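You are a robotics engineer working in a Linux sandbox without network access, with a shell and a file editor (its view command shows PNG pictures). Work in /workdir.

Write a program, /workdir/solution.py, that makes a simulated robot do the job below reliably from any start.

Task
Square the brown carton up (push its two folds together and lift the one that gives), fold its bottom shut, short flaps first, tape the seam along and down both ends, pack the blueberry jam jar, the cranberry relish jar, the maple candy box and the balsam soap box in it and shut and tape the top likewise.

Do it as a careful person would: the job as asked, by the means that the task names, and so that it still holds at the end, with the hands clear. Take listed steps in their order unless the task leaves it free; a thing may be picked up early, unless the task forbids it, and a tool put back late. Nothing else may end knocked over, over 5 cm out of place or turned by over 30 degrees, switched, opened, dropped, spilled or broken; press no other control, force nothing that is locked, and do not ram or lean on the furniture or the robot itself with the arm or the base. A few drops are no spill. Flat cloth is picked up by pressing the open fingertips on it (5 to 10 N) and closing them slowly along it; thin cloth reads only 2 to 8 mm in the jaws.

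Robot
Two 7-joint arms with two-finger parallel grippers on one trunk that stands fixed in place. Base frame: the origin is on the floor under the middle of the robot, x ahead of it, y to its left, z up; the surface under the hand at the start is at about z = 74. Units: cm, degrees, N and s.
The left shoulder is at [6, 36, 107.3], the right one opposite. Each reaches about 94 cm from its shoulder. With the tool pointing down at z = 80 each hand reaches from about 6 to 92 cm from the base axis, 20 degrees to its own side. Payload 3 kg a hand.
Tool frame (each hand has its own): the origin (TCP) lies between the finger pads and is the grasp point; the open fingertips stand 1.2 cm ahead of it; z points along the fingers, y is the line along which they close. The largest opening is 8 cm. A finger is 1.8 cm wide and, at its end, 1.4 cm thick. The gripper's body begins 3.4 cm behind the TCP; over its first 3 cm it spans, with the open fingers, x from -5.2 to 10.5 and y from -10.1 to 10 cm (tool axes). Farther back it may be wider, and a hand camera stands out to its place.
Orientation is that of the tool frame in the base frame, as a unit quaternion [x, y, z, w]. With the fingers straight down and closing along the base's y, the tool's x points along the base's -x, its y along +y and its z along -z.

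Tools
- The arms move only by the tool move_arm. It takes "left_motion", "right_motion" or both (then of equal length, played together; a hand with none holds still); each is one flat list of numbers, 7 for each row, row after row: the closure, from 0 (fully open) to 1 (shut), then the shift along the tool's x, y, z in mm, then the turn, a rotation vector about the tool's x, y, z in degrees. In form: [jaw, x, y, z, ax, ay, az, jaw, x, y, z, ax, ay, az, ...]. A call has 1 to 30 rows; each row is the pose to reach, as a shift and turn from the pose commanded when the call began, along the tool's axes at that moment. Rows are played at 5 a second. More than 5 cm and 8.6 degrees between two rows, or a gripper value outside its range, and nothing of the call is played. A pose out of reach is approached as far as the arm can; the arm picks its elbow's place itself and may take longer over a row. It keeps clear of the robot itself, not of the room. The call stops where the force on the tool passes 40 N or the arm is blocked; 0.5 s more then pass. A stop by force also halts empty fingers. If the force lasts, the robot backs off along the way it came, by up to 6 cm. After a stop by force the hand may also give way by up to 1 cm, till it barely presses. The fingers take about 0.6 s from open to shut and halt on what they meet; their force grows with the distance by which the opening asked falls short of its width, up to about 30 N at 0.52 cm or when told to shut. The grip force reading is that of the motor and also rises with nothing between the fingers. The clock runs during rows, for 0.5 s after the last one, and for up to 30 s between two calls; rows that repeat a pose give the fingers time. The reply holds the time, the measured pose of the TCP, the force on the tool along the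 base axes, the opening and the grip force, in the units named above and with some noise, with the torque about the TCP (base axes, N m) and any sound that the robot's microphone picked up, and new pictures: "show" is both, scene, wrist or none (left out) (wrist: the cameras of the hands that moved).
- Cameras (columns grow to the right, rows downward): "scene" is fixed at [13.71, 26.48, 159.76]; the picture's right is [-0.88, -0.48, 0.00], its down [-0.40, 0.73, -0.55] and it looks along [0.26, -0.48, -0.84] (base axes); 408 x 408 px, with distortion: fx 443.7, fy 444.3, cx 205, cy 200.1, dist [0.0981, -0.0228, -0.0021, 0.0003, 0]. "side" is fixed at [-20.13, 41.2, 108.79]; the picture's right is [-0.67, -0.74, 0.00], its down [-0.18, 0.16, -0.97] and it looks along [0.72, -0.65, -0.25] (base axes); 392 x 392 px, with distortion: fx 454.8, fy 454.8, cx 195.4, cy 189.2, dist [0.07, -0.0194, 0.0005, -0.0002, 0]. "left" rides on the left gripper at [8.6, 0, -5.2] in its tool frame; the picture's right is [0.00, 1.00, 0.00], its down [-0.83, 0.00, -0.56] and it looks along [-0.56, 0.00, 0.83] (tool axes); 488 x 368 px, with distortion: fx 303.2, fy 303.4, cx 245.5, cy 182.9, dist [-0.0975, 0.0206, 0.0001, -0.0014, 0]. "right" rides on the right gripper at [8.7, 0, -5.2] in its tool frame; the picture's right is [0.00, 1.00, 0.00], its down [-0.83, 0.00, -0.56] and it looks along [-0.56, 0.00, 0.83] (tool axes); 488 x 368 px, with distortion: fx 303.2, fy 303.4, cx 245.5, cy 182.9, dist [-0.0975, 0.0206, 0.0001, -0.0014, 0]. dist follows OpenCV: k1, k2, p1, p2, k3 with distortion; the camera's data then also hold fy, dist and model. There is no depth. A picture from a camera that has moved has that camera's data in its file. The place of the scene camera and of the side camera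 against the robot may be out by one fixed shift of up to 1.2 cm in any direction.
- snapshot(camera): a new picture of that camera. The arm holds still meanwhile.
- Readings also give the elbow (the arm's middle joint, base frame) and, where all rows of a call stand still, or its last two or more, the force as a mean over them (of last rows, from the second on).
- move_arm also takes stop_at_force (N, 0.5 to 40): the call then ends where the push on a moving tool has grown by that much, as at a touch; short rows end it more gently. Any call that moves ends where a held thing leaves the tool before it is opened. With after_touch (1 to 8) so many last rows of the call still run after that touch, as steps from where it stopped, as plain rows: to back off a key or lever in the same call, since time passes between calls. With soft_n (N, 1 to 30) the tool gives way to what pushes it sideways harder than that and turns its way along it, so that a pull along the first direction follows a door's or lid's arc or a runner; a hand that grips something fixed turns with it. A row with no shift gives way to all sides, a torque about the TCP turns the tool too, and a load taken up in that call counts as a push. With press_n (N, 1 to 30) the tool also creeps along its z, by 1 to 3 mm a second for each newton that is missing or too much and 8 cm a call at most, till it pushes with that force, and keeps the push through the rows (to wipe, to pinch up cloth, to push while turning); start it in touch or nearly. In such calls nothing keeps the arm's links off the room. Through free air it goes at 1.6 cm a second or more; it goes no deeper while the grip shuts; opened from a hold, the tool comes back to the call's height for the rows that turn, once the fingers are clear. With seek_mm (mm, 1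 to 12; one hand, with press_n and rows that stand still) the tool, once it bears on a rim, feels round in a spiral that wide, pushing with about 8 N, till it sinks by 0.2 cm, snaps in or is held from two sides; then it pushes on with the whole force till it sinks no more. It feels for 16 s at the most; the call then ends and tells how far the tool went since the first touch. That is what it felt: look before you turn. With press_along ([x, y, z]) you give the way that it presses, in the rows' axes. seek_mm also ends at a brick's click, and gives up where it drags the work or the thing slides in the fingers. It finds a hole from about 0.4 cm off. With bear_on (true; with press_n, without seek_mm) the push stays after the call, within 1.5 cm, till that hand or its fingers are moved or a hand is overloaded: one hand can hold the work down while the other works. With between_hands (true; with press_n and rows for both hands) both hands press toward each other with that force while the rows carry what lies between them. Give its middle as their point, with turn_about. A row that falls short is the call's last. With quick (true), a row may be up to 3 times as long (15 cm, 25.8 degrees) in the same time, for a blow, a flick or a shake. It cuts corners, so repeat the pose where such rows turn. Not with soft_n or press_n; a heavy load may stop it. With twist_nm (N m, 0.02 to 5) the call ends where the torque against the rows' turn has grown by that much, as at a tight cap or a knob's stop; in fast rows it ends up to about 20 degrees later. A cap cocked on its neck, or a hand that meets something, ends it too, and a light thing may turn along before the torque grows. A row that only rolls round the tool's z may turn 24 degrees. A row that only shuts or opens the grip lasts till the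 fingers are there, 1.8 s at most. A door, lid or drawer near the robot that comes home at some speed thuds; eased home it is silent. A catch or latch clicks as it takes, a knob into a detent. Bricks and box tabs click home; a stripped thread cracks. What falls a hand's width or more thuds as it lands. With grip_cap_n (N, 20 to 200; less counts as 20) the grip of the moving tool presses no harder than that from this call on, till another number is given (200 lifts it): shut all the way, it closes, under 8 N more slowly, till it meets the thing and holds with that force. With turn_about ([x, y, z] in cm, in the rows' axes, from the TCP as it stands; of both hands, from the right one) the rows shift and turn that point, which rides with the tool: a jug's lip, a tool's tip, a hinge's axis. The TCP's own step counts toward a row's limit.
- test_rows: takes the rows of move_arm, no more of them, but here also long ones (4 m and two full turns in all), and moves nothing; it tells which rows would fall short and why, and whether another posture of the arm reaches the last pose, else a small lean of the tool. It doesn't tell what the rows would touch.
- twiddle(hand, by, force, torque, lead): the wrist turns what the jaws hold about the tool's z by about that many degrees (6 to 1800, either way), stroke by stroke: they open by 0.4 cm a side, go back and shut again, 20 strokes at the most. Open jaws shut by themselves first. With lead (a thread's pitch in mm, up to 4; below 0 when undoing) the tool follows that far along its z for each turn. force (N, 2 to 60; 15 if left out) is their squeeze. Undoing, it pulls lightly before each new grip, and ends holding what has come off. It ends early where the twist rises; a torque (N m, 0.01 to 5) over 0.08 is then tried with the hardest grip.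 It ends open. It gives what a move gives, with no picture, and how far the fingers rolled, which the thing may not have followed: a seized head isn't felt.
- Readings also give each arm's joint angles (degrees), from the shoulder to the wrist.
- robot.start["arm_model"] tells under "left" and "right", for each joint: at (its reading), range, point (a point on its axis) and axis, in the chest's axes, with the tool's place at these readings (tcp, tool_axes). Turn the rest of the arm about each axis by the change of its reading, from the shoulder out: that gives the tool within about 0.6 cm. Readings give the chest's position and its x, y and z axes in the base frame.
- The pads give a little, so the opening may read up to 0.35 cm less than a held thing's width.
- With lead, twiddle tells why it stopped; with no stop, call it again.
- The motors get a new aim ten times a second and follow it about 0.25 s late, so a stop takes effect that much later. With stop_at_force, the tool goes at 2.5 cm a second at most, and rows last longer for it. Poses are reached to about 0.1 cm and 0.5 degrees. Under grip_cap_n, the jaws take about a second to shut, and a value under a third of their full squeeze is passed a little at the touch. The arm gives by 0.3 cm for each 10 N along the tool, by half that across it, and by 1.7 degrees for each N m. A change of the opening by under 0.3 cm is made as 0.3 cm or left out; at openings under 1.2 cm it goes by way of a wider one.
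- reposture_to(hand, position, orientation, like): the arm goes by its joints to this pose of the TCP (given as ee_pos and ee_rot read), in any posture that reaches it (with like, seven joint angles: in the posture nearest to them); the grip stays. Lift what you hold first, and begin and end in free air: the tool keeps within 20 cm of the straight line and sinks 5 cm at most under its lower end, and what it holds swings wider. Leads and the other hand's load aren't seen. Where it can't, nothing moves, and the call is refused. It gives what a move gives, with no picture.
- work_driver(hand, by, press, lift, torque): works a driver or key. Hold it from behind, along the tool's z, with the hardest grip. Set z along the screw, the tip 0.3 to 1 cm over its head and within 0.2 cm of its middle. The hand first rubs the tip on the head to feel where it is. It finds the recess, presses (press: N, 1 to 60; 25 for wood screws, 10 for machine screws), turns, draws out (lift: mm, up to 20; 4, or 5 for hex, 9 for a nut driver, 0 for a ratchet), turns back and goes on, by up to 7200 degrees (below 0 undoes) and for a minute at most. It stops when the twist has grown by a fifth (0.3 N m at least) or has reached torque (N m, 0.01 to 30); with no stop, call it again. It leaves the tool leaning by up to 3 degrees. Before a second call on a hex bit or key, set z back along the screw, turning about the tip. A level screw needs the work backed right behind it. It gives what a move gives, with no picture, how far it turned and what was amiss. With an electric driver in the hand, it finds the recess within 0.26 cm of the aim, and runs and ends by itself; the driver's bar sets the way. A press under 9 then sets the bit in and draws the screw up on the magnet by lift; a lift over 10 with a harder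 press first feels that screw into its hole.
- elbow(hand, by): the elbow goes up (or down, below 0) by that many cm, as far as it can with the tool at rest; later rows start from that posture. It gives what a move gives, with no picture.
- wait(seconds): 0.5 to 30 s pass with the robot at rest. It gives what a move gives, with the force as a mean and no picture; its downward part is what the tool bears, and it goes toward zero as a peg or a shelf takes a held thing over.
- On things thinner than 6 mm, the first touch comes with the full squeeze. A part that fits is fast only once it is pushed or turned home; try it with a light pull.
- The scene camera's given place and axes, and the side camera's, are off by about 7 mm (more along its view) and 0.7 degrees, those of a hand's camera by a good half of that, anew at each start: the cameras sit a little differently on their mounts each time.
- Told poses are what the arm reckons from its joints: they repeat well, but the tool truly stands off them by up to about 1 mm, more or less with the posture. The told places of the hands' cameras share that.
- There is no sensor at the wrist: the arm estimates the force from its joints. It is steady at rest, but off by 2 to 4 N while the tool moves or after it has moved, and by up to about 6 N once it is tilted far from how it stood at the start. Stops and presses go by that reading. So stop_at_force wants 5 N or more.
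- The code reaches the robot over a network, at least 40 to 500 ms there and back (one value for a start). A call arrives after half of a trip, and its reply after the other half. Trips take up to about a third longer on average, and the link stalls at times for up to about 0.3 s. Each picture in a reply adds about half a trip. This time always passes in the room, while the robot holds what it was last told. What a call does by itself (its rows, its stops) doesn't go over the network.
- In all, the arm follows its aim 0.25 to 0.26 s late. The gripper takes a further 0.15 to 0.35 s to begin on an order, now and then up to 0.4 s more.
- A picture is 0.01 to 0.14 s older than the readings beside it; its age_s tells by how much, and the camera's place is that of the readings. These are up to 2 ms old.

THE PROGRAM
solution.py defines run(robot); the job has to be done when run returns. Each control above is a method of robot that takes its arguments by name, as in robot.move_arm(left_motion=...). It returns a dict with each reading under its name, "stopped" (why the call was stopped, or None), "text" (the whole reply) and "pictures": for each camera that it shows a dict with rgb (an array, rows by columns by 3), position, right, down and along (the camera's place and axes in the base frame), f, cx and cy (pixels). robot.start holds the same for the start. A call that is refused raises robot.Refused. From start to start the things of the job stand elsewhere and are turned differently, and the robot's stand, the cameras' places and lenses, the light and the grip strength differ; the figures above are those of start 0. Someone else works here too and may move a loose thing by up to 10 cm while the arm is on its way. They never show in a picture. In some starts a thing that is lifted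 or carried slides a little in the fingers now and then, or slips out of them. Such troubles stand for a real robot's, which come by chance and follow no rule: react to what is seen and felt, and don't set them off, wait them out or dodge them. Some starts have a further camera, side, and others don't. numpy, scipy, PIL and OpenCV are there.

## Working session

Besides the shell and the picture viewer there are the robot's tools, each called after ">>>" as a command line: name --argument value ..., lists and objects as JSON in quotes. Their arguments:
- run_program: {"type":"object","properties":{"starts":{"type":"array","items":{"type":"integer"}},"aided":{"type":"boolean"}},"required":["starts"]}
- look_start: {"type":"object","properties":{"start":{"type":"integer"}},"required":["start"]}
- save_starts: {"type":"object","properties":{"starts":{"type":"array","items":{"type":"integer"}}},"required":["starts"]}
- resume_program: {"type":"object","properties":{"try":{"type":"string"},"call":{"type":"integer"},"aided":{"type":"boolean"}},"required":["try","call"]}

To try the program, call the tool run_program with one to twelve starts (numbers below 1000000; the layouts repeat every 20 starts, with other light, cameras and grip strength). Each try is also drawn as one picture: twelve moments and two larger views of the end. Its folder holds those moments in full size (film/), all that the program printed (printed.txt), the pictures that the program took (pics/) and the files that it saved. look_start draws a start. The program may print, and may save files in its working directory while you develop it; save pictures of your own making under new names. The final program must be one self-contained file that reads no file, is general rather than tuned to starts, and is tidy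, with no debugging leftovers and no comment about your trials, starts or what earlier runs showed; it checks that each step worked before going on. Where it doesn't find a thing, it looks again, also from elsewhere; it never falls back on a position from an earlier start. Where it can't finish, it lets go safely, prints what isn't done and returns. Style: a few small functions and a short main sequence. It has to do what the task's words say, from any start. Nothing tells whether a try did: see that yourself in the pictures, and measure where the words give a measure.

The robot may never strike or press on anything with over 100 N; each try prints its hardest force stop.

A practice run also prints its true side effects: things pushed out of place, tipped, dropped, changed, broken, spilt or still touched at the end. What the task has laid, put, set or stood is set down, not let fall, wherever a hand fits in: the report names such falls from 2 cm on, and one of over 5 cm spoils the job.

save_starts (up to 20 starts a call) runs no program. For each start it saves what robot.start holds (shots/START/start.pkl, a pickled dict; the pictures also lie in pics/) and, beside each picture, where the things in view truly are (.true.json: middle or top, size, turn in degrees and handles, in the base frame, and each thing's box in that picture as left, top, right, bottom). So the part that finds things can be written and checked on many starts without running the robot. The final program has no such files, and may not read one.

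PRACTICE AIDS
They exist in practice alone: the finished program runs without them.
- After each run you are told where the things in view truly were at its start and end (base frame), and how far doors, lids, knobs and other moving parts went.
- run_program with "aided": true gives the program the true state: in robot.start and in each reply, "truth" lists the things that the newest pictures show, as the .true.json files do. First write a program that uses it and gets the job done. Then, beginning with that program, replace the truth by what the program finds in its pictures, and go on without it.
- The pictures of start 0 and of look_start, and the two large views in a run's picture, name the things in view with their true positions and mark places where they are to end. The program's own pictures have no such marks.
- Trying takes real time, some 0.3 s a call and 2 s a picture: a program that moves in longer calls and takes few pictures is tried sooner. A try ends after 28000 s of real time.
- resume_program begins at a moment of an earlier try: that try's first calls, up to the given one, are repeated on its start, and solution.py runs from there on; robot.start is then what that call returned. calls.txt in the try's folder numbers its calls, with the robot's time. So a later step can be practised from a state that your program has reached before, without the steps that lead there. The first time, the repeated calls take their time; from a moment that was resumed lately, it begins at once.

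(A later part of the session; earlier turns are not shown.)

View /workdir/tmp/a.png

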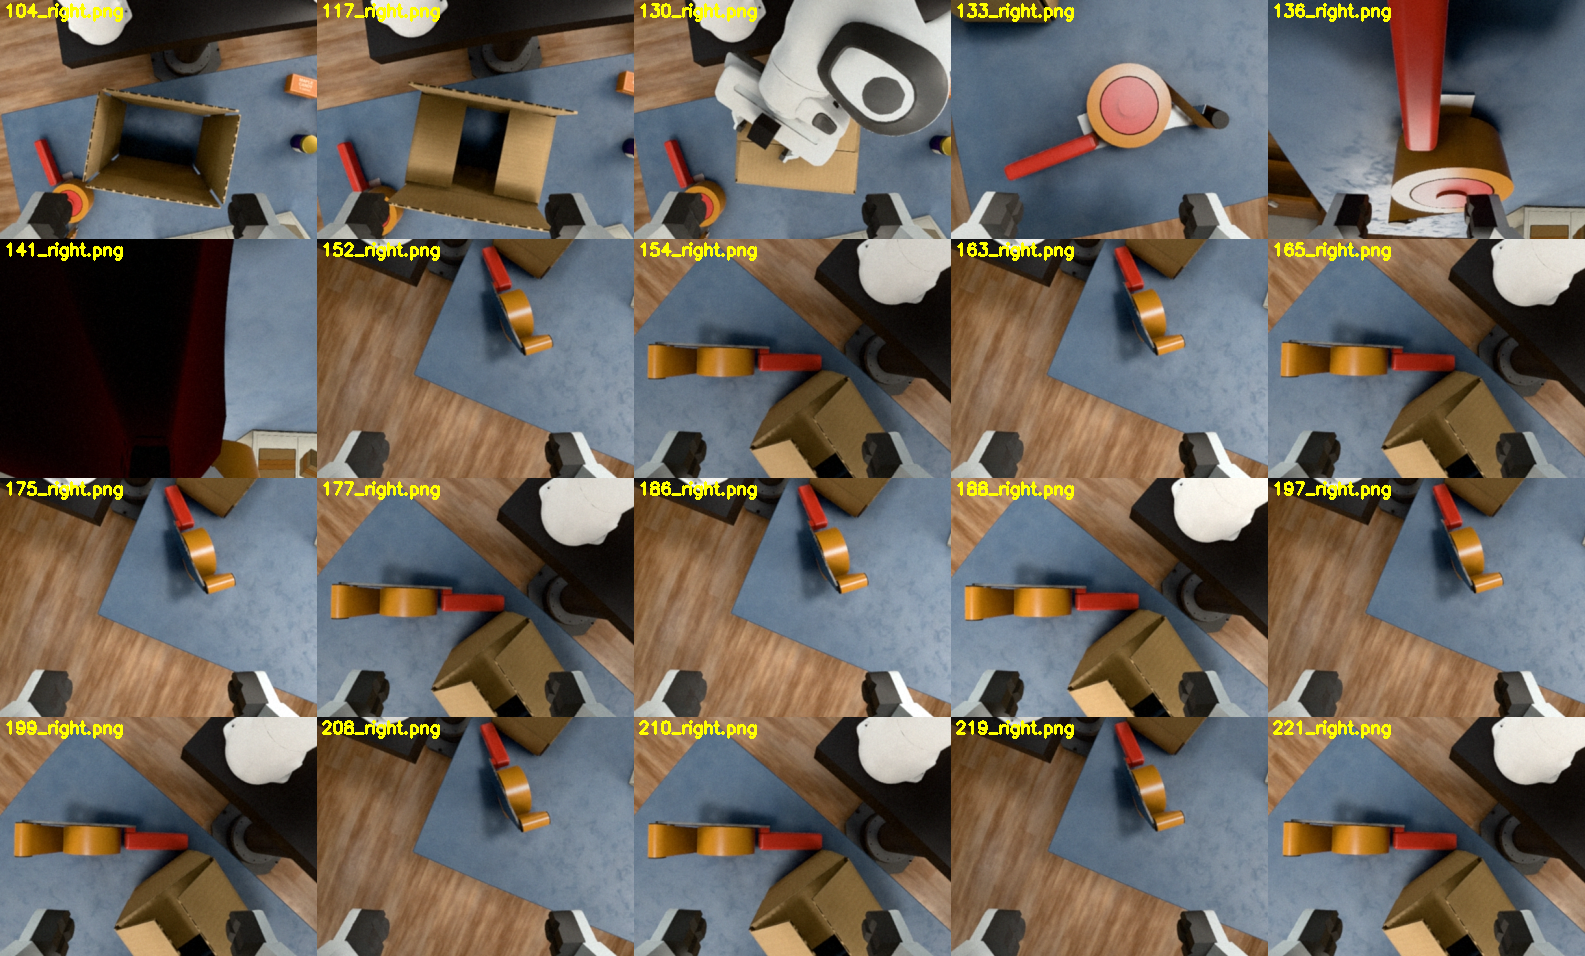

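```bash
cd /workdir; md5sum solution.py; wc -l src/*.py solution.py; cat src/p0.py src/p1.py
```

```text
b3fd50fb404f827750a2ce984747547f  solution.py
    82 src/dev.py
    92 src/p0.py
    97 src/p1.py
   152 src/p2.py
   381 src/p3.py
   215 src/p4.py
   228 src/p5.py
   154 src/p6.py
    40 src/p7.py
    13 src/t1.py
    25 src/t10.py
    15 src/t2.py
    40 src/t3.py
    61 src/t4.py
    26 src/t5.py
    21 src/t6.py
    27 src/t7.py
    25 src/t8.py
     9 src/t9.py
     6 src/tr.py
  1356 solution.py
  3065 total
"""Sets a flat carton up, tapes its bottom, packs four goods in it and tapes its top.

Units are cm, degrees and N, in the robot's base frame.
"""
from collections import namedtuple
from contextlib import suppress
from itertools import zip_longest

import cv2
import numpy as np
from scipy import ndimage
from scipy.spatial.transform import Rotation

X, Y, Z = np.eye(3)
HANDS = ('left', 'right')
SIDE = {'left': -1, 'right': 1}     # the end of the carton that each hand works at
TABLE = 74.0


class Trouble(Exception):
    """A step did not work."""


class Slip(Trouble):
    """What was carried has slid in the fingers, or has left them and fallen."""

    def __init__(self, name, fallen):
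        super().__init__(f'the {name} slipped')
        self.name, self.fallen = name, fallen


# ---------------------------------------------------------------- geometry

def vec(*values):
    return np.array(values, float)


def sin(angle):
    return np.sin(np.radians(angle))


def cos(angle):
    return np.cos(np.radians(angle))


def wrap(angle, period=360):
    return (angle + period / 2) % period - period / 2


def norm(v):
    return float(np.linalg.norm(v))


def heading(yaw):
    return vec(cos(yaw), sin(yaw), 0)


def at_height(point, z):
    return vec(point[0], point[1], z)


def turn(axis, angle):
    return Rotation.from_rotvec(axis / norm(axis) * np.radians(angle)).as_matrix()


def rotvec(R):
    return np.degrees(Rotation.from_matrix(R).as_rotvec())


def tool_axes(z, x):
    """The orientation with the fingers along z and the camera's side toward x."""
    z = z / norm(z)
    y = np.cross(z, x)
    y /= norm(y)
    return np.column_stack([np.cross(y, z), y, z])


def pitched(yaw, pitch=0):
    """Fingers down, the camera's side toward yaw and raised by pitch."""
    return tool_axes(heading(yaw) * sin(pitch) - Z * cos(pitch), heading(yaw))


class Frame:
    """A carton's frame: s runs along it from its left end to its right, v across it away from the robot."""

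    def __init__(self, place, z):
        self.place, self.z = place, z
        self.u, self.t = heading(place[2]), heading(place[2] + 90)

    def at(self, s, v, z=0):
        return at_height(self.place, self.z + z) + self.u * s + self.t * v


# ---------------------------------------------------------------- vision

class View:
    """A picture with its camera and its colour masks."""

    def __init__(self, picture, gains, offset):
        self.axes = np.column_stack([picture[k] for k in ('right', 'down', 'along')])
        self.eye = vec(*picture['position']) + self.axes @ offset
        self.focal = vec(picture['f'], picture['fy'])
        self.middle = vec(picture['cx'], picture['cy'])
        self.dist = vec(*picture['dist'])
        rgb = cv2.GaussianBlur((picture['rgb'] * gains / 255).astype(np.float32), (0, 0), 0.8)
        hue, sat, light = cv2.split(cv2.cvtColor(rgb, cv2.COLOR_RGB2HSV))
        hue, self.sat, self.light = (hue + 60) % 360 - 60, sat, light
        self.tint = rgb / (rgb.sum(-1, keepdims=True) + 0.01)
        masks = {'warm': (hue > 11) & (hue < 80) & (sat > 0.05),
                 'red': (hue > -35) & (hue < 14) & (sat > np.where(light > 0.9, 0.13, 0.22)) & (sat * light > 0.04),
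                 'green': (hue > 65) & (hue < 182) & (sat > 0.1)}
        masks = {k: cv2.morphologyEx(m.astype(np.float32), cv2.MORPH_CLOSE, np.ones((5, 5)))
                 for k, m in masks.items()}
        masks['table'] = ((hue > 178) & (hue < 280) & (sat > 0.06) & (light > 0.12)).astype(np.float32)
        masks.update({'not ' + k: 1 - m for k, m in masks.items()})
        rows, columns = np.indices(hue.shape)
        fingers = (rows - self.middle[1] > 0.2 * self.focal[1]) & (abs(columns - self.middle[0]) > 0.3 * self.focal[0])
        masks['bare'] = masks['table'] * ~fingers
        self.masks = {k: cv2.GaussianBlur(m, (0, 0), 1.5) for k, m in masks.items()}

    def pixels(self, points):
        local = (points - self.eye) @ self.axes
        flat = np.clip(local[..., :2] / np.maximum(local[..., 2:], 1e-3), -1.5, 1.5)
        x, y = flat[..., 0], flat[..., 1]
        k1, k2, p1, p2, k3 = self.dist
        r = x * x + y * y
        gain = 1 + r * (k1 + r * (k2 + r * k3))
        bent = np.stack([x * gain + 2 * p1 * x * y + p2 * (r + 2 * x * x),
                         y * gain + 2 * p2 * x * y + p1 * (r + 2 * y * y)], -1)
        return (bent * self.focal + self.middle).astype(np.float32)

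    def sample(self, image, points):
        """The image's values at a table of points in space; 0 outside the picture."""
        return cv2.remap(image, self.pixels(points), None, cv2.INTER_LINEAR)


def white_balance(picture):
    """Colour gains that take most of a camera's cast out, judged by the blue table top."""
    rgb = cv2.blur(picture['rgb'], (5, 5)).reshape(-1, 3) + 1.0
    rgb = rgb[rgb.max(1) > 60]
    blue = rgb[:, 2] / rgb[:, 0]
    table = np.median(rgb[blue > np.quantile(blue, 0.7)], 0)
    return (vec(0.8, 1, 1.22) * table[1] / table) ** 0.6


# An outline has rows of x, y, z and the outward normal's x, y, in the thing's own frame.
Shape = namedtuple('Shape', 'outline colour around')


def disc(radius, z, x=0, y=0):
    return np.array([(x + radius * cos(a), y + radius * sin(a), z, cos(a), sin(a)) for a in range(0, 360, 15)])


def oblong(length, width, z, x=0, y=0):
    ends = [(x + s * length / 2, y + k * width, z, s, 0) for s in (-1, 1) for k in np.linspace(-0.4, 0.4, 7)]
    sides = [(x + k * length, y + s * width / 2, z, 0, s) for s in (-1, 1) for k in np.linspace(-0.44, 0.44, 9)]
    return np.array(ends + sides)


def placed(points, places):
    """Points of a thing in the base frame, for each place (x, y, yaw, shear)."""
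    x, y, yaw, shear = np.atleast_2d(places).T[:, :, None]
    u = np.stack([cos(yaw), sin(yaw), 0 * yaw], -1)
    v = np.stack([-sin(yaw + shear), cos(yaw + shear), 0 * yaw], -1)
    return np.stack([x, y, 0 * x], -1) + u * points[:, :1] + v * points[:, 1:2] + Z * points[:, 2:3]


def match(views, shape, places, margin=0.5):
    """For each place, the share of the outline that has the thing's colour inside and its surroundings' outside."""
    points, step = shape.outline[:, :3], np.c_[shape.outline[:, 3:], np.zeros(len(shape.outline))] * margin
    inside, outside = placed(points - step, places), placed(points + step, places)
    seen = [v.sample(v.masks[shape.colour], inside) * v.sample(v.masks[shape.around], outside) for v in views]
    return np.max(seen, 0).mean(1)


def fit(views, shape, guess, spread, taken=(), slack=0.8, coarse=3):
    """The place within about spread of guess, and off the taken points, that matches best, and its match."""
    random = np.random.default_rng(0)
    size = np.abs(shape.outline[:, :2]).max()
    places = guess + random.uniform(-1, 1, (12000, 4)) * spread
    for margin in np.geomspace(min(size / 2, coarse), slack / 2, 10):
        score = match(views, shape, places, margin)
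        for point in taken:
            score[np.hypot(*(places[:, :2] - point[:2]).T) < 4.5] = 0
        best = places[np.argsort(-score)[:40]]
        scatter = np.minimum(spread, vec(1, 1, 60 / size, 60 / size) * margin)
        places = best.repeat(25, 0) + random.normal(size=(1000, 4)) * scatter * random.random((1000, 1)) ** 2
    return best[0], match(views, shape, best[0], slack)[0]
```

```bash
cd /workdir; cat src/p2.py
```

```text
# ---------------------------------------------------------------- the arms

# A pose of a tool; what is left out stays as it is.
Pose = namedtuple('Pose', 'p R jaw', defaults=(None, None, None))
CAMERA = vec(8.65, 0, -5.2)         # a wrist camera's place in its tool's frame
ASIDE = {'left': vec(46, 22, 110), 'right': vec(46, -56, 110)}
ELBOW_UP = {'left': (20, 15, 10, 115, 0, 65, 0), 'right': (-20, -15, -10, 115, 0, 65, 0)}


def raised(pose, by):
    return pose._replace(p=pose.p + Z * by)


def azimuth(hand, point):
    """The direction from the hand's shoulder to a point."""
    return np.degrees(np.arctan2(point[1] + 36 * SIDE[hand], point[0] - 6))


def camera_at(eye, yaw=180, pitch=34):
    """The pose that puts the wrist camera at eye; with this pitch it looks straight down."""
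    R = pitched(yaw, pitch)
    return Pose(eye - R @ CAMERA, R, 0)


def from_above(rig, eye):
    return rig.look('right', eye, azimuth('right', eye) + 150)


class Rig:
    """Moves the two tools through poses in the base frame and takes pictures with them."""

    def __init__(self, robot):
        self.robot, self.state = robot, robot.start
        self.aim = {h: self.measured(h, 0) for h in HANDS}
        self.gains, self.offset = {}, {h: np.zeros(3) for h in HANDS}
        self.seen = None

    def measured(self, hand, jaw):
        return Pose(vec(*self.state[hand + '_ee_pos']), Rotation.from_quat(self.state[hand + '_ee_rot']).as_matrix(), jaw)

    def force(self, hand):
        return vec(*self.state[hand + '_contact_force'])

    def opening(self, hand):
        return self.state[hand + '_opening']

    def rows(self, ways, step, swing):
        """Cuts the hands' ways into rows of at most step cm and swing degrees, in time with each other."""
        rows = {h: [self.aim[h]] for h in ways}
        for goals in zip_longest(*ways.values(), fillvalue=Pose()):
            legs = {h: (rows[h][-1], Pose(*(a if b is None else b for a, b in zip(rows[h][-1], goal))))
                    for h, goal in zip(ways, goals)}
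            count = 1 + int(max(max(norm(b.p - a.p) / step, norm(rotvec(a.R.T @ b.R)) / swing) for a, b in legs.values()))
            for h, (a, b) in legs.items():
                spin = Rotation.from_matrix(a.R.T @ b.R).as_rotvec()
                rows[h] += [Pose(a.p + (b.p - a.p) * k, a.R @ Rotation.from_rotvec(spin * k).as_matrix(),
                                 a.jaw + (b.jaw - a.jaw) * k) for k in np.arange(1, count + 1) / count]
        return {h: r[1:] for h, r in rows.items()}

    def play(self, rows, options):
        """Plays up to 30 rows. Returns why they were not carried out in full, or None."""
        motions = {}
        for h, poses in rows.items():
            p, R, _ = self.aim[h]
            motions[h + '_motion'] = [float(v) for q in poses for v in (q.jaw, *(R.T @ (q.p - p) * 10), *rotvec(R.T @ q.R))]
        try:
            self.state = self.robot.move_arm(**motions, **options)
        except self.robot.Refused as why:
            return f'a move was refused: {why}'
        self.aim.update({h: poses[-1] for h, poses in rows.items()})
        lines = self.state['text'].split('\n')
        problem = self.state['stopped']
        for h in HANDS:
            now = self.measured(h, self.aim[h].jaw)
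            short = [line for line in lines if line.startswith(h + ' hand out of reach')]
            if short and (norm(now.p - self.aim[h].p) > 1 or norm(rotvec(now.R.T @ self.aim[h].R)) > 5):
                problem = problem or short[0]
            if short or (self.state['stopped'] and (h in rows or 'measured' in self.state['stopped'])):
                self.aim[h] = now
        return problem

    def attempt(self, ways, step=3.5, swing=8, **options):
        """Moves the hands along their ways. Returns why they did not get to the end, or None."""
        rows = self.rows(ways, step, swing)
        for first in range(0, len(rows[next(iter(ways))]), 30):
            problem = self.play({h: r[first:first + 30] for h, r in rows.items()}, options)
            if problem:
                return problem

    def move(self, ways, **options):
        problem = self.attempt(ways, **options)
        if problem:
            raise Trouble(problem)

    def go(self, hand, *way, **options):
        self.move({hand: way}, **options)

    def both(self, way, **options):
        """Moves both hands, each along way(hand)."""
        self.move({h: way(h) for h in HANDS}, **options)

    def here(self, hand, shift):
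        return Pose(self.aim[hand].p + shift)

    def jaws(self, hands, jaw, force=200):
        for h in hands:
            self.aim[h] = self.aim[h]._replace(jaw=jaw)
        self.move({h: [Pose()] * 6 for h in hands}, grip_cap_n=force)

    def wait(self, seconds):
        self.state = self.robot.wait(seconds=seconds)

    def swing(self, hand, pose, like=None):
        """Takes a hand through free air to a pose, by its joints and into a good posture; from higher up if need be."""
        for _ in range(4):
            with suppress(self.robot.Refused):
                self.state = self.robot.reposture_to(hand=hand, position=pose.p.tolist(), like=list(like or ELBOW_UP[hand]),
                                                     orientation=Rotation.from_matrix(pose.R).as_quat().tolist())
                break
            self.attempt({hand: [self.here(hand, vec(1, 0, 5))]})
        else:
            raise Trouble(f'the {hand} arm finds no way')
        self.aim[hand] = self.measured(hand, self.aim[hand].jaw)
        if self.state['stopped']:
            raise Trouble(self.state['stopped'])

    def resting(self, hand):
        return norm(self.aim[hand].p - ASIDE[hand]) < 0.5

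    def rest(self, *hands):
        """Lifts hands over all things and puts them aside."""
        hands = [h for h in hands if not self.resting(h)]
        lifts = {h: [Pose(at_height(self.aim[h].p, max(self.aim[h].p[2], 107)))] for h in hands}
        problem = lifts and self.attempt(lifts, step=4.5)
        if problem and min(self.aim[h].p[2] for h in hands) < (103 if self.state['stopped'] else 93):
            raise Trouble(problem)
        for h in hands:
            self.swing(h, Pose(ASIDE[h], pitched(180)))

    def view(self, hand):
        picture = self.robot.snapshot(camera=hand)['pictures'][hand]
        if hand not in self.gains:
            self.gains[hand] = white_balance(picture)
        self.seen = View(picture, self.gains[hand], self.offset[hand])
        return self.seen

    def look(self, hand, eye, yaw=180, pitch=34):
        """A picture from eye, or from as near to it as the arm gets."""
        self.attempt({hand: [camera_at(eye, yaw, pitch)]}, step=4.5)
        return self.view(hand)
```

```bash
cd /workdir; cat src/p3.py
```

```text
# ---------------------------------------------------------------- the things on the table

# discs (x, y, radius) cover a thing's footprint; width is where it is gripped.
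Thing = namedtuple('Thing', 'shape discs top length width hand')
GUN = 'tape gun'
THINGS = {
    GUN: Thing(Shape(np.r_[disc(3.6, 79.7, 3.65, 0.9), oblong(13, 2.2, 78, -8.8, -1.8)], 'red', 'not red'),
               vec((3.65, 0.9, 5.4), (13, -4, 2.6), (-14, -1.8, 1.6), (-10, -1.8, 1.6), (-5, -1.8, 1.6)), 79.8, 30.7, 2.2, 'right'),
    'maple candy box': Thing(Shape(oblong(9, 5, 77), 'warm', 'table'), vec((-2.2, 0, 3), (2.2, 0, 3)), 77, 9, 5, 'left'),
    'balsam soap box': Thing(Shape(oblong(7.5, 4.8, 77), 'green', 'table'), vec((-1.5, 0, 2.9), (1.5, 0, 2.9)), 77, 7.5, 4.8, 'left'),
    'cranberry relish jar': Thing(Shape(disc(2.7, 79.6), 'red', 'table'), vec((0, 0, 2.7)), 79.6, 5.2, 5.2, 'left'),
    'blueberry jam jar': Thing(Shape(disc(2.7, 79.6), 'warm', 'table'), vec((0, 0, 2.7)), 79.6, 5.2, 5.2, 'left'),
}
SHEET = Shape(oblong(37.2, 26.3, 74.9), 'warm', 'table')
ANYWHERE = vec(52, -15, 0, 0), vec(30, 58, 180, 0)
NEARBY = vec(13, 13, 180, 0)
# The table's plane in cells of 1 cm.
CELLS = np.stack(np.meshgrid(np.arange(10., 95), np.arange(-90., 55), [TABLE], indexing='ij'), -1)[:, :, 0]


def cells_under(place, first, last, half_width):
    frame = Frame(place, TABLE)
    s, v = ((CELLS - frame.at(0, 0)) @ axis for axis in (frame.u, frame.t))
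    return (s > first) & (s < last) & (abs(v) < half_width)


def cells_near(name, place, margin):
    discs = THINGS[name].discs
    gaps = np.linalg.norm((CELLS[:, :, None] - placed(discs, place)[0])[..., :2], axis=-1) - discs[:, 2]
    return gaps.min(-1) < margin


def room(cells, name, places):
    """How far a thing at each of these places stays from the marked cells."""
    discs = THINGS[name].discs
    index = np.moveaxis(placed(discs, places) - CELLS[0, 0], -1, 0)[:2]
    return (ndimage.map_coordinates(ndimage.distance_transform_edt(~cells), index, order=1) - discs[:, 2]).min(1)


def survey(rig, hands=HANDS):
    """Pictures of the whole table."""
    views = []
    for x, pitch in ((44, 34), (54, 14)):
        rig.attempt({h: [camera_at(vec(x, {'left': 10, 'right': -44}[h], 120), 180, pitch)] for h in hands}, step=4.5)
        views += [rig.view(h) for h in hands]
    return views


def find_sheet(views, guess, spread):
    """The flat carton's place, with the slots of its upper layer toward its left end, or None."""
    place, score = fit(views, SHEET, guess, spread)
    grid = np.array([(s, v, 74.8) for v in (-11, -9, -7, 7, 9, 11) for s in np.arange(-5, -2, 0.1)])
    dark = []
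    for flip in (0, 180):
        light = [v.sample(v.light, placed(grid, place + vec(0, 0, flip, 0))).reshape(6, -1) for v in views]
        dark.append(np.median(np.vstack([1 - (a.min(1) + 0.01) / (np.median(a, 1) + 0.01) for a in light]), 1).max())
    place[2] = wrap(place[2] + 180 * np.argmax(dark) + 90) - 90
    return place if score > 0.4 else None


class Scene:
    """What is known of the table and the things on it."""

    def __init__(self):
        self.places = {}            # of the gun and the goods
        self.carton = self.work = None      # the carton's place, and where it is folded and taped
        self.edge = self.free = None        # the table's near edge and its bare cells
        self.held = self.grasp = None       # what is carried, and the pose in which it was gripped
        self.gun_home = None        # where the gun belongs, while it is elsewhere

    def others(self, name):
        return {other: place for other, place in self.places.items() if other != name}

    def taken(self, name):
        return [point for other, place in self.others(name).items() for point in placed(THINGS[other].discs, place)[0]]

    def search(self, rig, name, views=()):
        """Finds a thing anywhere on the table, from new viewpoints where these views do not show it."""
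        hand = THINGS[name].hand
        for eye in (None, vec(46, 20, 118), vec(62, 4, 118), vec(38, 0, 118), vec(60, 26, 118)):
            if eye is not None:
                eye = eye if hand == 'left' else vec(eye[0], -eye[1] - 36, eye[2])
                views = [rig.look(hand, eye, azimuth(hand, eye) + 120)]
            if views:
                place, score = fit(views, THINGS[name].shape, *ANYWHERE, self.taken(name), slack=1.2)
                if score > 0.6:
                    self.places[name] = place
                    return
        raise Trouble(f'the {name} is not in sight')

    def inspect(self, rig, name, bearing=100):
        """Looks straight down at a thing, following it if it has been moved. Returns the view."""
        thing, from_aside = THINGS[name], False
        for _ in range(6):
            guess = self.places[name]
            eye = Frame(guess, 105).at(-8 * from_aside, -3 * from_aside)
            view = rig.look(thing.hand, eye, azimuth(thing.hand, eye) + bearing)
            place, score = fit([view], thing.shape, guess, NEARBY, self.taken(name))
            if score < 0.6:
                from_aside = name == GUN and not from_aside     # glare can bleach its hub
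                if not from_aside:
                    self.search(rig, name)
                continue
            self.places[name] = place
            if norm((place - guess)[:2]) < 3:
                return view
        raise Trouble(f'the {name} is not to be made out')

    def calibrate(self, rig, name):
        """Finds how far a wrist camera is out sideways, by seeing one thing from two directions."""
        hand = THINGS[name].hand
        for _ in range(3):
            seen = [(self.inspect(rig, name, bearing).axes[:2, :2], self.places[name][:2]) for bearing in (140, 60)]
            error = np.linalg.solve(seen[0][0] - seen[1][0], seen[0][1] - seen[1][1])
            if norm(error) < 1.3:
                rig.offset[hand][:2] -= error
                self.places[name][:2] -= seen[1][0] @ error
                return
        raise Trouble(f'the {hand} camera sees the {name} in two places')


def look_round(rig, scene):
    """Finds the things, maps the table and chooses the work place."""
    rig.rest(*HANDS)
    views = survey(rig)
    scene.carton = find_sheet(views, *ANYWHERE)
    if scene.carton is None:
        views += [rig.look(h, vec(50, -18 * SIDE[h] - 10, 126), 150) for h in HANDS]
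        scene.carton = find_sheet(views, *ANYWHERE)
    if scene.carton is None:
        raise Trouble('the flat carton is not in sight')
    for name in THINGS:
        scene.search(rig, name, views)
    bare = np.max([v.sample(v.masks['bare'], CELLS) for v in views], 0) > 0.5
    bare |= cells_under(scene.carton, -19, 19, 13.5) & (bare.sum(1) > 25)[:, None]
    scene.edge = CELLS[np.flatnonzero(bare[:45].sum(1) < 30).max(initial=0), 0, 0] + 0.5
    for name, place in scene.places.items():
        bare |= cells_near(name, place, 2.5)
    scene.free = ndimage.binary_closing(bare, iterations=2) & (CELLS[..., 0] > scene.edge)
    scene.calibrate(rig, GUN)
    scene.calibrate(rig, min(scene.others(GUN), key=lambda name: norm(scene.places[name][:2] - (45, 15))))
    scene.work = work_place(scene.edge)


def work_place(edge):
    """Where both arms reach the standing carton well, clear of the table's edge and of each other."""
    return vec(42.3, -25, -111, 0) + max(0, edge - 36.8) * vec(1, -1, -1.4, 0)


def work_zone(place):
    """The room that the carton's flaps need, the hands at its ends, and the wrist that takes the gun up beside it."""
    return cells_under(place, -19, 19, 15) | cells_under(place, 0, 27, 4) | cells_under(vec(42, place[1], -90), 0, 22, 21)


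# ---------------------------------------------------------------- taking and setting down

def grasps(name, place, to_pack):
    """Ways to grip a thing. Goods for packing are held so that the hand need not go deep into the carton."""
    thing = THINGS[name]
    if name == GUN:
        return [Pose(Frame(place, 76.7).at(-4.5, -1.8), pitched(place[2] + 180, -15), 0.4)]
    if 'jar' in name:
        return [Pose(at_height(place, 79.8), pitched(azimuth('left', place) + a, 18), 0) for a in (80, 50, 110, 20, 140)]
    yaws = sorted((place[2], place[2] + 180), key=lambda yaw: abs(wrap(yaw - azimuth('left', place) - 125)))
    back, pitch = (thing.length / 2 - 0.7, 35) if to_pack else (0, 0)
    return [Pose(at_height(place, 76.9) - heading(yaw) * back, pitched(yaw, pitch), 1 - (thing.width + 1.7) / 8) for yaw in yaws]


def clearance(scene, name, grasp):
    """How far the hand's low parts stay from the other things, counted up to 0.5 cm; less if the wrist leans off the table."""
    finger = 4 * (1 - grasp.jaw) + 0.7
    parts = [(0, -finger, 1.2, 1), (0, finger, 1.2, 1), (-4.4, 0, -3.4, 1.6), (-1.5, -7.5, -3.7, 2.5), (-1.5, 7.5, -3.7, 2.5)]
    wrist = at_height(grasp.p - grasp.R[:, 2] * 20, TABLE)
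    behind = ~scene.free & (CELLS[..., 0] > scene.edge + 30)
    gaps = [-1 if behind[np.linalg.norm(CELLS - wrist, axis=-1) < 1].any() else 0.5]
    for other, place in scene.others(name).items():
        for *local, radius in parts:
            point = grasp.p + grasp.R @ local
            if point[2] < THINGS[other].top + 0.8:
                discs = THINGS[other].discs
                gaps.append(min(np.linalg.norm((placed(discs, place)[0] - point)[:, :2], axis=1) - discs[:, 2]) - radius)
    return min(gaps)


def holds(rig, name):
    return abs(rig.opening(THINGS[name].hand) - THINGS[name].width) < 0.55


def take(rig, scene, name, to_pack=False):
    """Grips a thing and lifts it a little."""
    thing, hand = THINGS[name], THINGS[name].hand
    failures = 0
    for _ in range(6):
        scene.inspect(rig, name)
        options = sorted(grasps(name, scene.places[name], to_pack), key=lambda g: -round(clearance(scene, name, g), 1))
        grasp = options[failures % len(options)]
        if rig.attempt({hand: [raised(grasp, 14), raised(grasp, 7)]}):
            failures += 1
        elif match([rig.view(hand)], thing.shape, scene.places[name])[0] > 0.25:
            if rig.attempt({hand: [grasp]}, step=1, stop_at_force=14):
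                failures += 1
            else:
                rig.jaws([hand], 1, 200 if name == GUN else 20)
                if holds(rig, name) and not rig.attempt({hand: [Pose(grasp.p + Z * 2)]}, step=1) and holds(rig, name):
                    scene.held, scene.grasp = name, grasp
                    if name == GUN and scene.gun_home is None:
                        scene.gun_home = scene.places[GUN]
                    return
                rig.attempt({hand: [Pose(grasp.p)]}, step=1, stop_at_force=8)
                rig.jaws([hand], grasp.jaw)
        rig.attempt({hand: [rig.here(hand, Z * 9)]})
    raise Trouble(f'the {name} could not be gripped')


def carry(rig, scene, *way, step=2.5, swing=6):
    """Carries what is held along a way, and makes sure that it is still there."""
    name, hand = scene.held, THINGS[scene.held].hand
    problem = rig.attempt({hand: [pose._replace(jaw=1) for pose in way]}, step, swing)
    if problem:
        rig.wait(1)
    if not holds(rig, name):
        scene.held = None
        rig.jaws([hand], scene.grasp.jaw)
        rig.rest(hand)
        raise Slip(name, fallen=True)
    if problem:
        raise Trouble(problem)


def lower(rig, scene, pose):
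    """Lowers what is held to a pose, or till it bears on something. Returns how far over the pose it ends."""
    hand = THINGS[scene.held].hand
    rig.attempt({hand: [pose._replace(jaw=1)]}, step=0.4, stop_at_force=14)
    return rig.aim[hand].p[2] - pose.p[2]


def release(rig, scene, pose):
    hand = THINGS[scene.held].hand
    rig.jaws([hand], pose.jaw)
    scene.held = None
    rig.go(hand, rig.here(hand, Z * 4), Pose(at_height(pose.p, 97)), step=2.5)


def lay_down(rig, scene, place, height):
    """Carries what is held at some height to a place on the table and sets it down there."""
    name, grasp, old = scene.held, scene.grasp, scene.places[scene.held]
    spin = turn(Z, place[2] - old[2])
    goal = Pose(at_height(place, 0) + spin @ (grasp.p - at_height(old, 0)), spin @ grasp.R, grasp.jaw)
    carry(rig, scene, raised(goal, height), raised(goal, 3))
    lower(rig, scene, goal)
    release(rig, scene, goal)
    scene.places[name] = place
    if place is scene.gun_home:
        scene.gun_home = None


def take_back(rig, scene, *way_back):
    """Lays what sits badly in the jaws where it was taken from, so that it can be gripped anew."""
    name = scene.held
    carry(rig, scene, *way_back)
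    lay_down(rig, scene, scene.places[name], 10)
    raise Slip(name, fallen=False)


def spare_place(scene, name, zone, wish):
    """A place for a thing out of the zone: the one wished for, or else the nearest roomy one on the table."""
    if room(zone, name, wish)[0] > 0:
        return wish
    places = np.c_[CELLS[..., :2].reshape(-1, 2), np.tile(wish[2:], (CELLS[..., 0].size, 1))]
    reach = np.hypot(places[:, 0] - 6, places[:, 1] + 36 * SIDE[THINGS[name].hand])
    to_border = room(~scene.free, name, places)
    to_others = np.min([room(cells_near(*other, 0), name, places) for other in scene.others(name).items()], 0, initial=99)
    good = (reach > 40) & (reach < 72) & (to_border > 1.5) & (to_others > 2.5) & (room(zone, name, places) > 1)
    cost = np.hypot(*(places - wish)[:, :2].T) + 8 * np.maximum(0, 5.5 - to_others) + 4 * np.maximum(0, 5 - to_border)
    if not good.any():
        raise Trouble(f'there is no room to put the {name} aside')
    return places[good][cost[good].argmin()]


def put_aside(rig, scene, name, zone):
    if room(zone, name, scene.places[name])[0] <= 0:
        rig.rest('left' if name == GUN else 'right')
        take(rig, scene, name)
        carry(rig, scene, raised(scene.grasp, 7.5))
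        lay_down(rig, scene, spare_place(scene, name, zone, scene.places[name]), 7.5)


# ---------------------------------------------------------------- after a slip

HANDLE = Shape(oblong(12, 2.6, 77.5), 'red', 'not red')
RIM = Shape(disc(5.35, 79.5, 12.45, 2.7)[2:9], 'not table', 'table')        # of the roll, hub up, in the handle's frame


def find_handle(rig):
    """The place of the fallen gun's handle, heading for the roll, and whether the roll's hub faces up."""
    for eye in (vec(40, -62, 124), vec(32, -72, 120), vec(54, -44, 126), vec(52, -8, 126), vec(36, -34, 128), vec(36, -4, 126)):
        place, score = fit([from_above(rig, eye)], HANDLE, vec(*eye[:2], 0, 0), vec(28, 28, 90, 0), slack=1.4, coarse=1.3)
        if score > 0.55:
            ahead = azimuth('right', place) + 150
            view = rig.look('right', at_height(place, 118), ahead + wrap(place[2] + 90 - ahead, 180))
            place, score = fit([view], HANDLE, place, vec(6, 6, 25, 0), slack=1.4, coarse=1.3)
            if score > 0.7:
                beyond = np.array([(x, y, 78) for x in range(7, 17) for y in range(-2, 3)])
                hub, tape, plate = view.masks['red'], view.masks['warm'] * (view.sat > 0.62), view.light * (1 - view.sat)
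                body = np.max([hub, tape, plate], 0)
                place[2] += 180 * view.sample(body, placed(beyond, [place, place + vec(0, 0, 180, 0)])).sum(1).argmax()
                return place, match([view], RIM, place, 1.5)[0] > 0.5
    raise Trouble(f'the {GUN} is not in sight')


def lay_from_hanging(rig, place):
    """Swings the gun, which hangs by its handle with its hub away from the camera, past plumb and lays it down."""
    u, yaw, end = heading(place[2]), place[2] + 180, Frame(place, 76.6).at(-13, -1.8)
    rig.swing('right', Pose(at_height(end + u * 12, 126), pitched(yaw)))
    rig.go('right', Pose(end + u * 12 + Z * 33, pitched(yaw, 30)), Pose(R=pitched(yaw, -15)), swing=5)
    rig.go('right', *[Pose(end + u * 18 * (1 - cos(a)) + Z * 29.5 * sin(a), pitched(yaw, -a / 5))
                      for a in (70, 55, 30, 10, 0)], step=1.2)


def draw_clear(rig, scene, place):
    """If the fallen gun lies too near the carton for a grip, presses on its roll and draws it away. Tells whether it did."""
    lies = np.r_[Frame(place, 0).at(8.8, 0)[:2], place[2:]]
    shift = at_height(spare_place(scene, GUN, cells_under(scene.carton, -23, 23, 19), lies) - lies, 0)
    if norm(shift) > 3:
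        roll = Frame(place, 78.5).at(12, 0)
        rig.swing('right', Pose(roll + Z * 30, pitched(scene.carton[2] + 20, -8)))
        rig.attempt({'right': [Pose(roll, jaw=0.9)]}, step=1, stop_at_force=8)
        if rig.aim['right'].p[2] < 83:
            down = Z * np.clip((rig.force('right')[2] - 14) * 0.03, -0.5, 0.5)
            rig.attempt({'right': [rig.here('right', down), rig.here('right', down + shift)]}, step=1)
        rig.go('right', rig.here('right', Z * 4))
    return norm(shift) > 3


def turn_gun(rig, scene, place, hub_up, skew):
    """Takes the fallen gun by the end of its handle. Tips it over if it stands on edge, or else lays it down anew."""
    u = heading(place[2])
    grasp = Pose(at_height(place, 76.4) - u * 3.8, pitched(place[2] + 180 * hub_up + skew, 10), 0.3)
    rig.swing('right', raised(grasp, 30))
    rig.go('right', grasp, step=1, stop_at_force=14)
    rig.jaws(['right'], 1, 20)
    if 2.8 < rig.opening('right') < 3.8:
        roll = 50 * np.sign(sin(azimuth('right', place) - place[2] + 180))
        rig.go('right', Pose(grasp.p + Z * 4.5, turn(u, roll) @ grasp.R), step=1, swing=5)
    elif holds(rig, GUN):
        rig.attempt({'right': [Pose(grasp.p + u * out + Z * up) for out, up in ((2, 16), (7, 27), (10, 50))]}, step=2.5)
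        rig.wait(1)
        if holds(rig, GUN):
            lay_from_hanging(rig, scene.places[GUN])


def right_gun(rig, scene):
    """Lays the fallen gun, hub up, about where it was taken from."""
    old = scene.places[GUN]
    for skew in (0, 0, 0, 12, -12, 0, 0):
        with suppress(Trouble):
            place, hub_up = find_handle(rig)
            if hub_up and norm(Frame(place, 0).at(8.8, 1.8) - at_height(old, 0)) < 8 and abs(wrap(place[2] - old[2])) < 30:
                return
            if not draw_clear(rig, scene, place):
                turn_gun(rig, scene, place, hub_up, skew)
        if holds(rig, GUN):
            rig.attempt({'right': [Pose(at_height(rig.aim['right'].p, 76.6))]}, step=1, stop_at_force=9)
        rig.attempt({'right': [Pose(jaw=0.3)] * 6})
        rig.rest('right')
    raise Trouble(f'the {GUN} cannot be taken up again')


def again(step, rig, scene, *arguments):
    """Does a step that carries something, and begins it anew where the thing slips out."""
    for _ in range(5):
        try:
            return step(rig, scene, *arguments)
        except Slip as slip:
            print(f'{slip}; it is taken up again')
            rig.rest(*HANDS)
            if slip.name == GUN and slip.fallen:
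                right_gun(rig, scene)
                rig.rest('right')
    return step(rig, scene, *arguments)
```

```bash
cd /workdir; cat src/p4.py
```

```text
# ---------------------------------------------------------------- setting the carton up

LYING = Shape(oblong(22.7, 26.3, 89.6), 'warm', 'not warm')     # squared, on its side
STANDING = Shape(oblong(22.7, 15.7, 100.2), 'warm', 'not warm')     # on end, all flaps straight


def sheet_route(scene):
    """Places through which the flat carton slides to where it is squared, short of what stands behind it."""
    goal = vec(max(46, scene.edge + 13), -24, -96, 0)
    behind = ~scene.free & (CELLS[..., 0] > max(scene.carton[0], scene.edge + 25))
    route = []
    for k in np.linspace(0, 1, 13)[1:]:
        place = scene.carton + (goal - scene.carton) * vec(k, k ** 0.7, k ** 1.5, 0)
        while (cells_under(place, -19.5, 19.5, 14) & behind).any() and place[0] > scene.edge + 8:
            place[0] -= 0.5
        route.append(place)
    return route


def clear_room(rig, scene, route):
    """Puts aside what the carton or the hands would run into."""
    zone = np.any([cells_under(place, -19, 19, 13.5) for place in route], 0)
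    again(put_aside, rig, scene, GUN, zone | cells_under(route[-1], 0, 26, 6) | work_zone(scene.work))
    zone |= cells_under(route[-1], -34, 0, 6) | cells_under(route[-1], -26, 0, 13)
    zone |= cells_under(scene.work, -21, 21, 24) | cells_under(scene.work, -29, 0, 16)
    for name in sorted(scene.others(GUN), key=lambda n: -scene.places[n][1]):
        again(put_aside, rig, scene, name, zone)


def view_sheet(rig, scene):
    rig.rest('left')
    for _ in range(3):
        place = find_sheet([from_above(rig, at_height(scene.carton, 118) - X * 2)], scene.carton, vec(12, 12, 35, 0))
        if place is None:
            rig.rest('right')
            place = find_sheet(survey(rig), *ANYWHERE)
            rig.rest('left')
        if place is None:
            break
        moved, scene.carton = norm((place - scene.carton)[:2]), place
        if moved < 3:
            return
    raise Trouble('the flat carton is not in sight')


def slide(rig, way):
    """Presses both hands on the flat carton and slides it along a way, at whose end the hands stand abreast."""
    def pose(hand, place, height):
        yaw = place[2] - way[-1][2] - 80
        point = at_height(place, 75.9 + height) + heading(yaw) * 13.5 * SIDE[hand] + heading(yaw + 90) * np.clip(44 - way[0][0], 0, 6)
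        return Pose(point, pitched(yaw + 180, 8 * (hand == 'left')), 0.5)

    rig.rest(*HANDS)
    rig.both(lambda h: [pose(h, way[0], 14), pose(h, way[0], 1.5)])
    rig.both(lambda h: [pose(h, way[0], -0.45)] * 2, step=0.6)
    rig.both(lambda h: [pose(h, place, -0.45) for place in way], step=1.2, swing=4)
    rig.both(lambda h: [pose(h, way[-1], 2), pose(h, way[-1], 16)])


def bring_sheet(rig, scene):
    """Brings the flat carton to where it is squared."""
    route = sheet_route(scene)
    for _ in range(6):
        clear_room(rig, scene, route)
        view_sheet(rig, scene)
        route = sheet_route(scene)
        if (abs(scene.carton - route[-1]) < vec(1.5, 1.5, 5, 1)).all():
            return
        clear_room(rig, scene, route)
        way = [scene.carton] + [place for place in route if abs(place[2] - scene.carton[2]) < 36]
        slide(rig, way)
        scene.carton = way[-1]
    raise Trouble('the flat carton does not slide into place')


def left_fold_pose(sheet, angle, squeeze, lean):
    """The left fingertips against the lower fold, while the wall there stands at angle."""
    R = turn(sheet.t, -lean) @ pitched(sheet.place[2] + 180)
    height = 1.8 * sin(lean) - 0.1      # of the fingers' edge over the hinge
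    if height > 0.35 * cos(angle):
        s = (height * cos(angle) - 0.35) / sin(angle)
    else:
        s = min(0, (0.35 * cos(angle) - height) * sin(lean) / cos(lean) - 0.35 * sin(angle))
    return Pose(sheet.at(-18.5 + squeeze + s, 0, height + 0.35) - R @ vec(-0.9, 0, 1.2), R, 0.15)


def right_fold_pose(sheet, angle, squeeze, press=0):
    """The right fingertips in the notch of the fold that rises, while its wall stands at angle."""
    R = turn(sheet.t, 6) @ pitched(sheet.place[2] + 180)
    z = 0.35 + 15 * sin(angle) + max(0, -0.35 * cos(angle)) - press
    return Pose(sheet.at(3.5 + 15 * cos(angle) - squeeze, 0, z) - R @ vec(0.9, 0, 1.2), R, 0.15)


def open_sheet(rig, sheet):
    """Pushes the two folds together, lifts the one that gives, and bends it past square since it springs back."""
    def follow(steps, step):
        rig.move({'left': [left_fold_pose(sheet, angle, squeeze, lean) for angle, squeeze, lean, _ in steps],
                  'right': [right_fold_pose(sheet, angle, squeeze, press) for angle, squeeze, _, press in steps]}, step=step)

    rig.move({'left': [raised(left_fold_pose(sheet, 2, -1, 3), 12)], 'right': [raised(right_fold_pose(sheet, 2, -1), 12)]})
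    follow([(2, -1, 3, 0)], 2)
    follow([(2, 1, 3, 0)] * 3, 0.5)
    follow([(10, 0.9, 3, 0), (15, 0.6, 3, 0), (20, 0.4, 3, 0), (20, 0.4, 3, 0)], 0.6)
    follow([(30, 0.3, 3, 0), (40, 0.2, 8, 0.05), (50, 0.15, 17, 0.1), (60, 0.15, 24, 0.1), (70, 0.1, 30, 0.15),
            (80, 0.1, 30, 0.2), (88, 0.1, 30, 0.5), (90, 0, 30, 0.8)], 0.8)
    rig.go('left', rig.here('left', Z * 2 - sheet.u * 1.5), rig.here('left', Z * 14 - sheet.u * 5), step=1.5)
    rig.go('right', *[right_fold_pose(sheet, angle, 0, min(0.8, 2.6 - angle / 60)) for angle in range(90, 136, 5)], step=0.9)
    rig.wait(8)
    rig.go('right', *[right_fold_pose(sheet, angle, 0, 0.1) for angle in range(130, 84, -5)], step=0.9)
    rig.go('right', rig.here('right', Z + sheet.u * 2), rig.here('right', Z * 8 + sheet.u * 6), step=1.5)


def share_on_table(scene, view, points):
    """The share of these points that is seen against the table, and not against the floor."""
    rays = points - view.eye
    return np.mean(view.eye[0] + rays[:, 0] * (TABLE - view.eye[2]) / rays[:, 2] > scene.edge)


def locate(rig, scene, shape, guess, shear=0, good=0.6):
    """The carton's place, seen from straight above it, or None if it has not this shape."""
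    z = min(shape.outline[0, 2] + 36, 131)
    for shift in (vec(-4.5, 0, 0), vec(-5, 4, 0), vec(0, -3, 2)):
        view = from_above(rig, at_height(guess, z) + shift)
        place, score = fit([view], shape, guess, vec(12, 12, 30, shear))
        if score > good * max(0.6, share_on_table(scene, view, placed(shape.outline, place)[0])):
            if norm((place - guess)[:2]) < 4:
                return place
            guess = place


def square_up(rig, scene):
    """Opens the flat carton into a tube, which lies on its side."""
    for _ in range(3):
        bring_sheet(rig, scene)
        sheet = Frame(scene.carton, TABLE)
        try:
            open_sheet(rig, sheet)
        except Trouble as why:
            print('squaring is tried again:', why)
            rig.both(lambda h: [rig.here(h, Z + sheet.u * SIDE[h] * 2), rig.here(h, Z * 16 + sheet.u * SIDE[h] * 5)])
        rig.rest('left')
        place = locate(rig, scene, LYING, vec(*sheet.at(-6.2, 0)[:2], scene.carton[2], 0), good=0.55)
        if place is not None:
            scene.carton = place
            return
    raise Trouble('the carton does not open')


def tip_up(rig, box, end):
    """Takes the lying carton by a short bottom flap and tips it up to stand at end."""
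    middle = box.at(-0.3, 0, 7.85)
    grip = Pose(box.at(-11.5, -11.8, 12.3), pitched(box.place[2] + 90, 60), 0.65)
    before = grip._replace(p=grip.p - grip.R[:, 2] * 5)

    def tipped(angle, lift):
        spin = turn(box.u, -angle)
        centre = at_height(middle[:2] + (end - middle[:2]) * angle / 90, TABLE + 7.85 * cos(angle) + 13.2 * sin(angle) + lift)
        return Pose(centre + spin @ (grip.p - middle), spin @ grip.R)

    rig.rest('right')
    rig.swing('left', raised(before, 10), (25, 17, 54, 135, -88, 72, -45))
    rig.go('left', before)
    rig.go('left', grip, step=1)
    rig.jaws(['left'], 1)
    if rig.opening('left') > 0.15:
        rig.attempt({'left': [tipped(angle, 0.4) for angle in range(0, 91, 10)] + [tipped(90, 0)]}, step=1.5, swing=5)
    rig.jaws(['left'], 0.7)
    p, R, _ = rig.aim['left']
    rig.attempt({'left': [Pose(p + Z * 8, turn(box.u, 30) @ R) if p[2] > 96 else Pose(p - R[:, 2] * 5)]}, step=2)
    rig.rest('left')


def stand_up(rig, scene):
    """Stands the carton bottom up."""
    for _ in range(3):
        lying = scene.carton
        end = vec(max(scene.work[0], scene.edge + 12), lying[1])
        tip_up(rig, Frame(lying, TABLE), end)
        scene.carton = locate(rig, scene, STANDING, vec(*end, lying[2] + 8, -16), shear=25)
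        if scene.carton is not None:
            return
        scene.carton = locate(rig, scene, LYING, lying, good=0.55)
        if scene.carton is None:
            break
    raise Trouble('the carton does not stand on end')


def pinch_pose(place, hand, z, jaw=None):
    """A hand over the middle of a short flap of the standing carton."""
    across = heading(place[2] + place[3])
    return Pose(Frame(place, z).at(11 * SIDE[hand], 0) + across * 0.17 * SIDE[hand], pitched(place[2] + place[3] - 90), jaw)


def true_up(rig, scene):
    """Carries the standing carton by its short flaps to the work place and makes its corners square."""
    goal = scene.work
    for _ in range(4):
        place = scene.carton
        rig.both(lambda h: [pinch_pose(place, h, 109, 0.55), pinch_pose(place, h, 103)])
        if not rig.attempt({h: [pinch_pose(place, h, 98.3)] for h in HANDS}, step=1, stop_at_force=12):
            rig.jaws(HANDS, 1)
            beyond = goal - vec(0, 0, 0, np.clip(place[3] * 0.5 + np.sign(place[3]) * 5, -14, 14))
            way = [place + (beyond - place) * k for k in np.linspace(0, 1, 6)] + [beyond, goal]
            rig.attempt({h: [pinch_pose(p, h, 98.8) for p in way] + [pinch_pose(goal, h, 98.3)] for h in HANDS}, step=1.5, swing=5)
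            rig.jaws(HANDS, 0.55)
        between = (rig.aim['left'].p + rig.aim['right'].p) / 2
        rig.both(lambda h: [rig.here(h, Z * 6)])
        rig.rest('left')
        scene.carton = locate(rig, scene, STANDING, vec(*between[:2], goal[2], 0), shear=25)
        if scene.carton is None:
            break
        if (abs(scene.carton - goal) < vec(1.5, 2, 5, 3)).all():
            return
    raise Trouble('the carton does not stand square')
```

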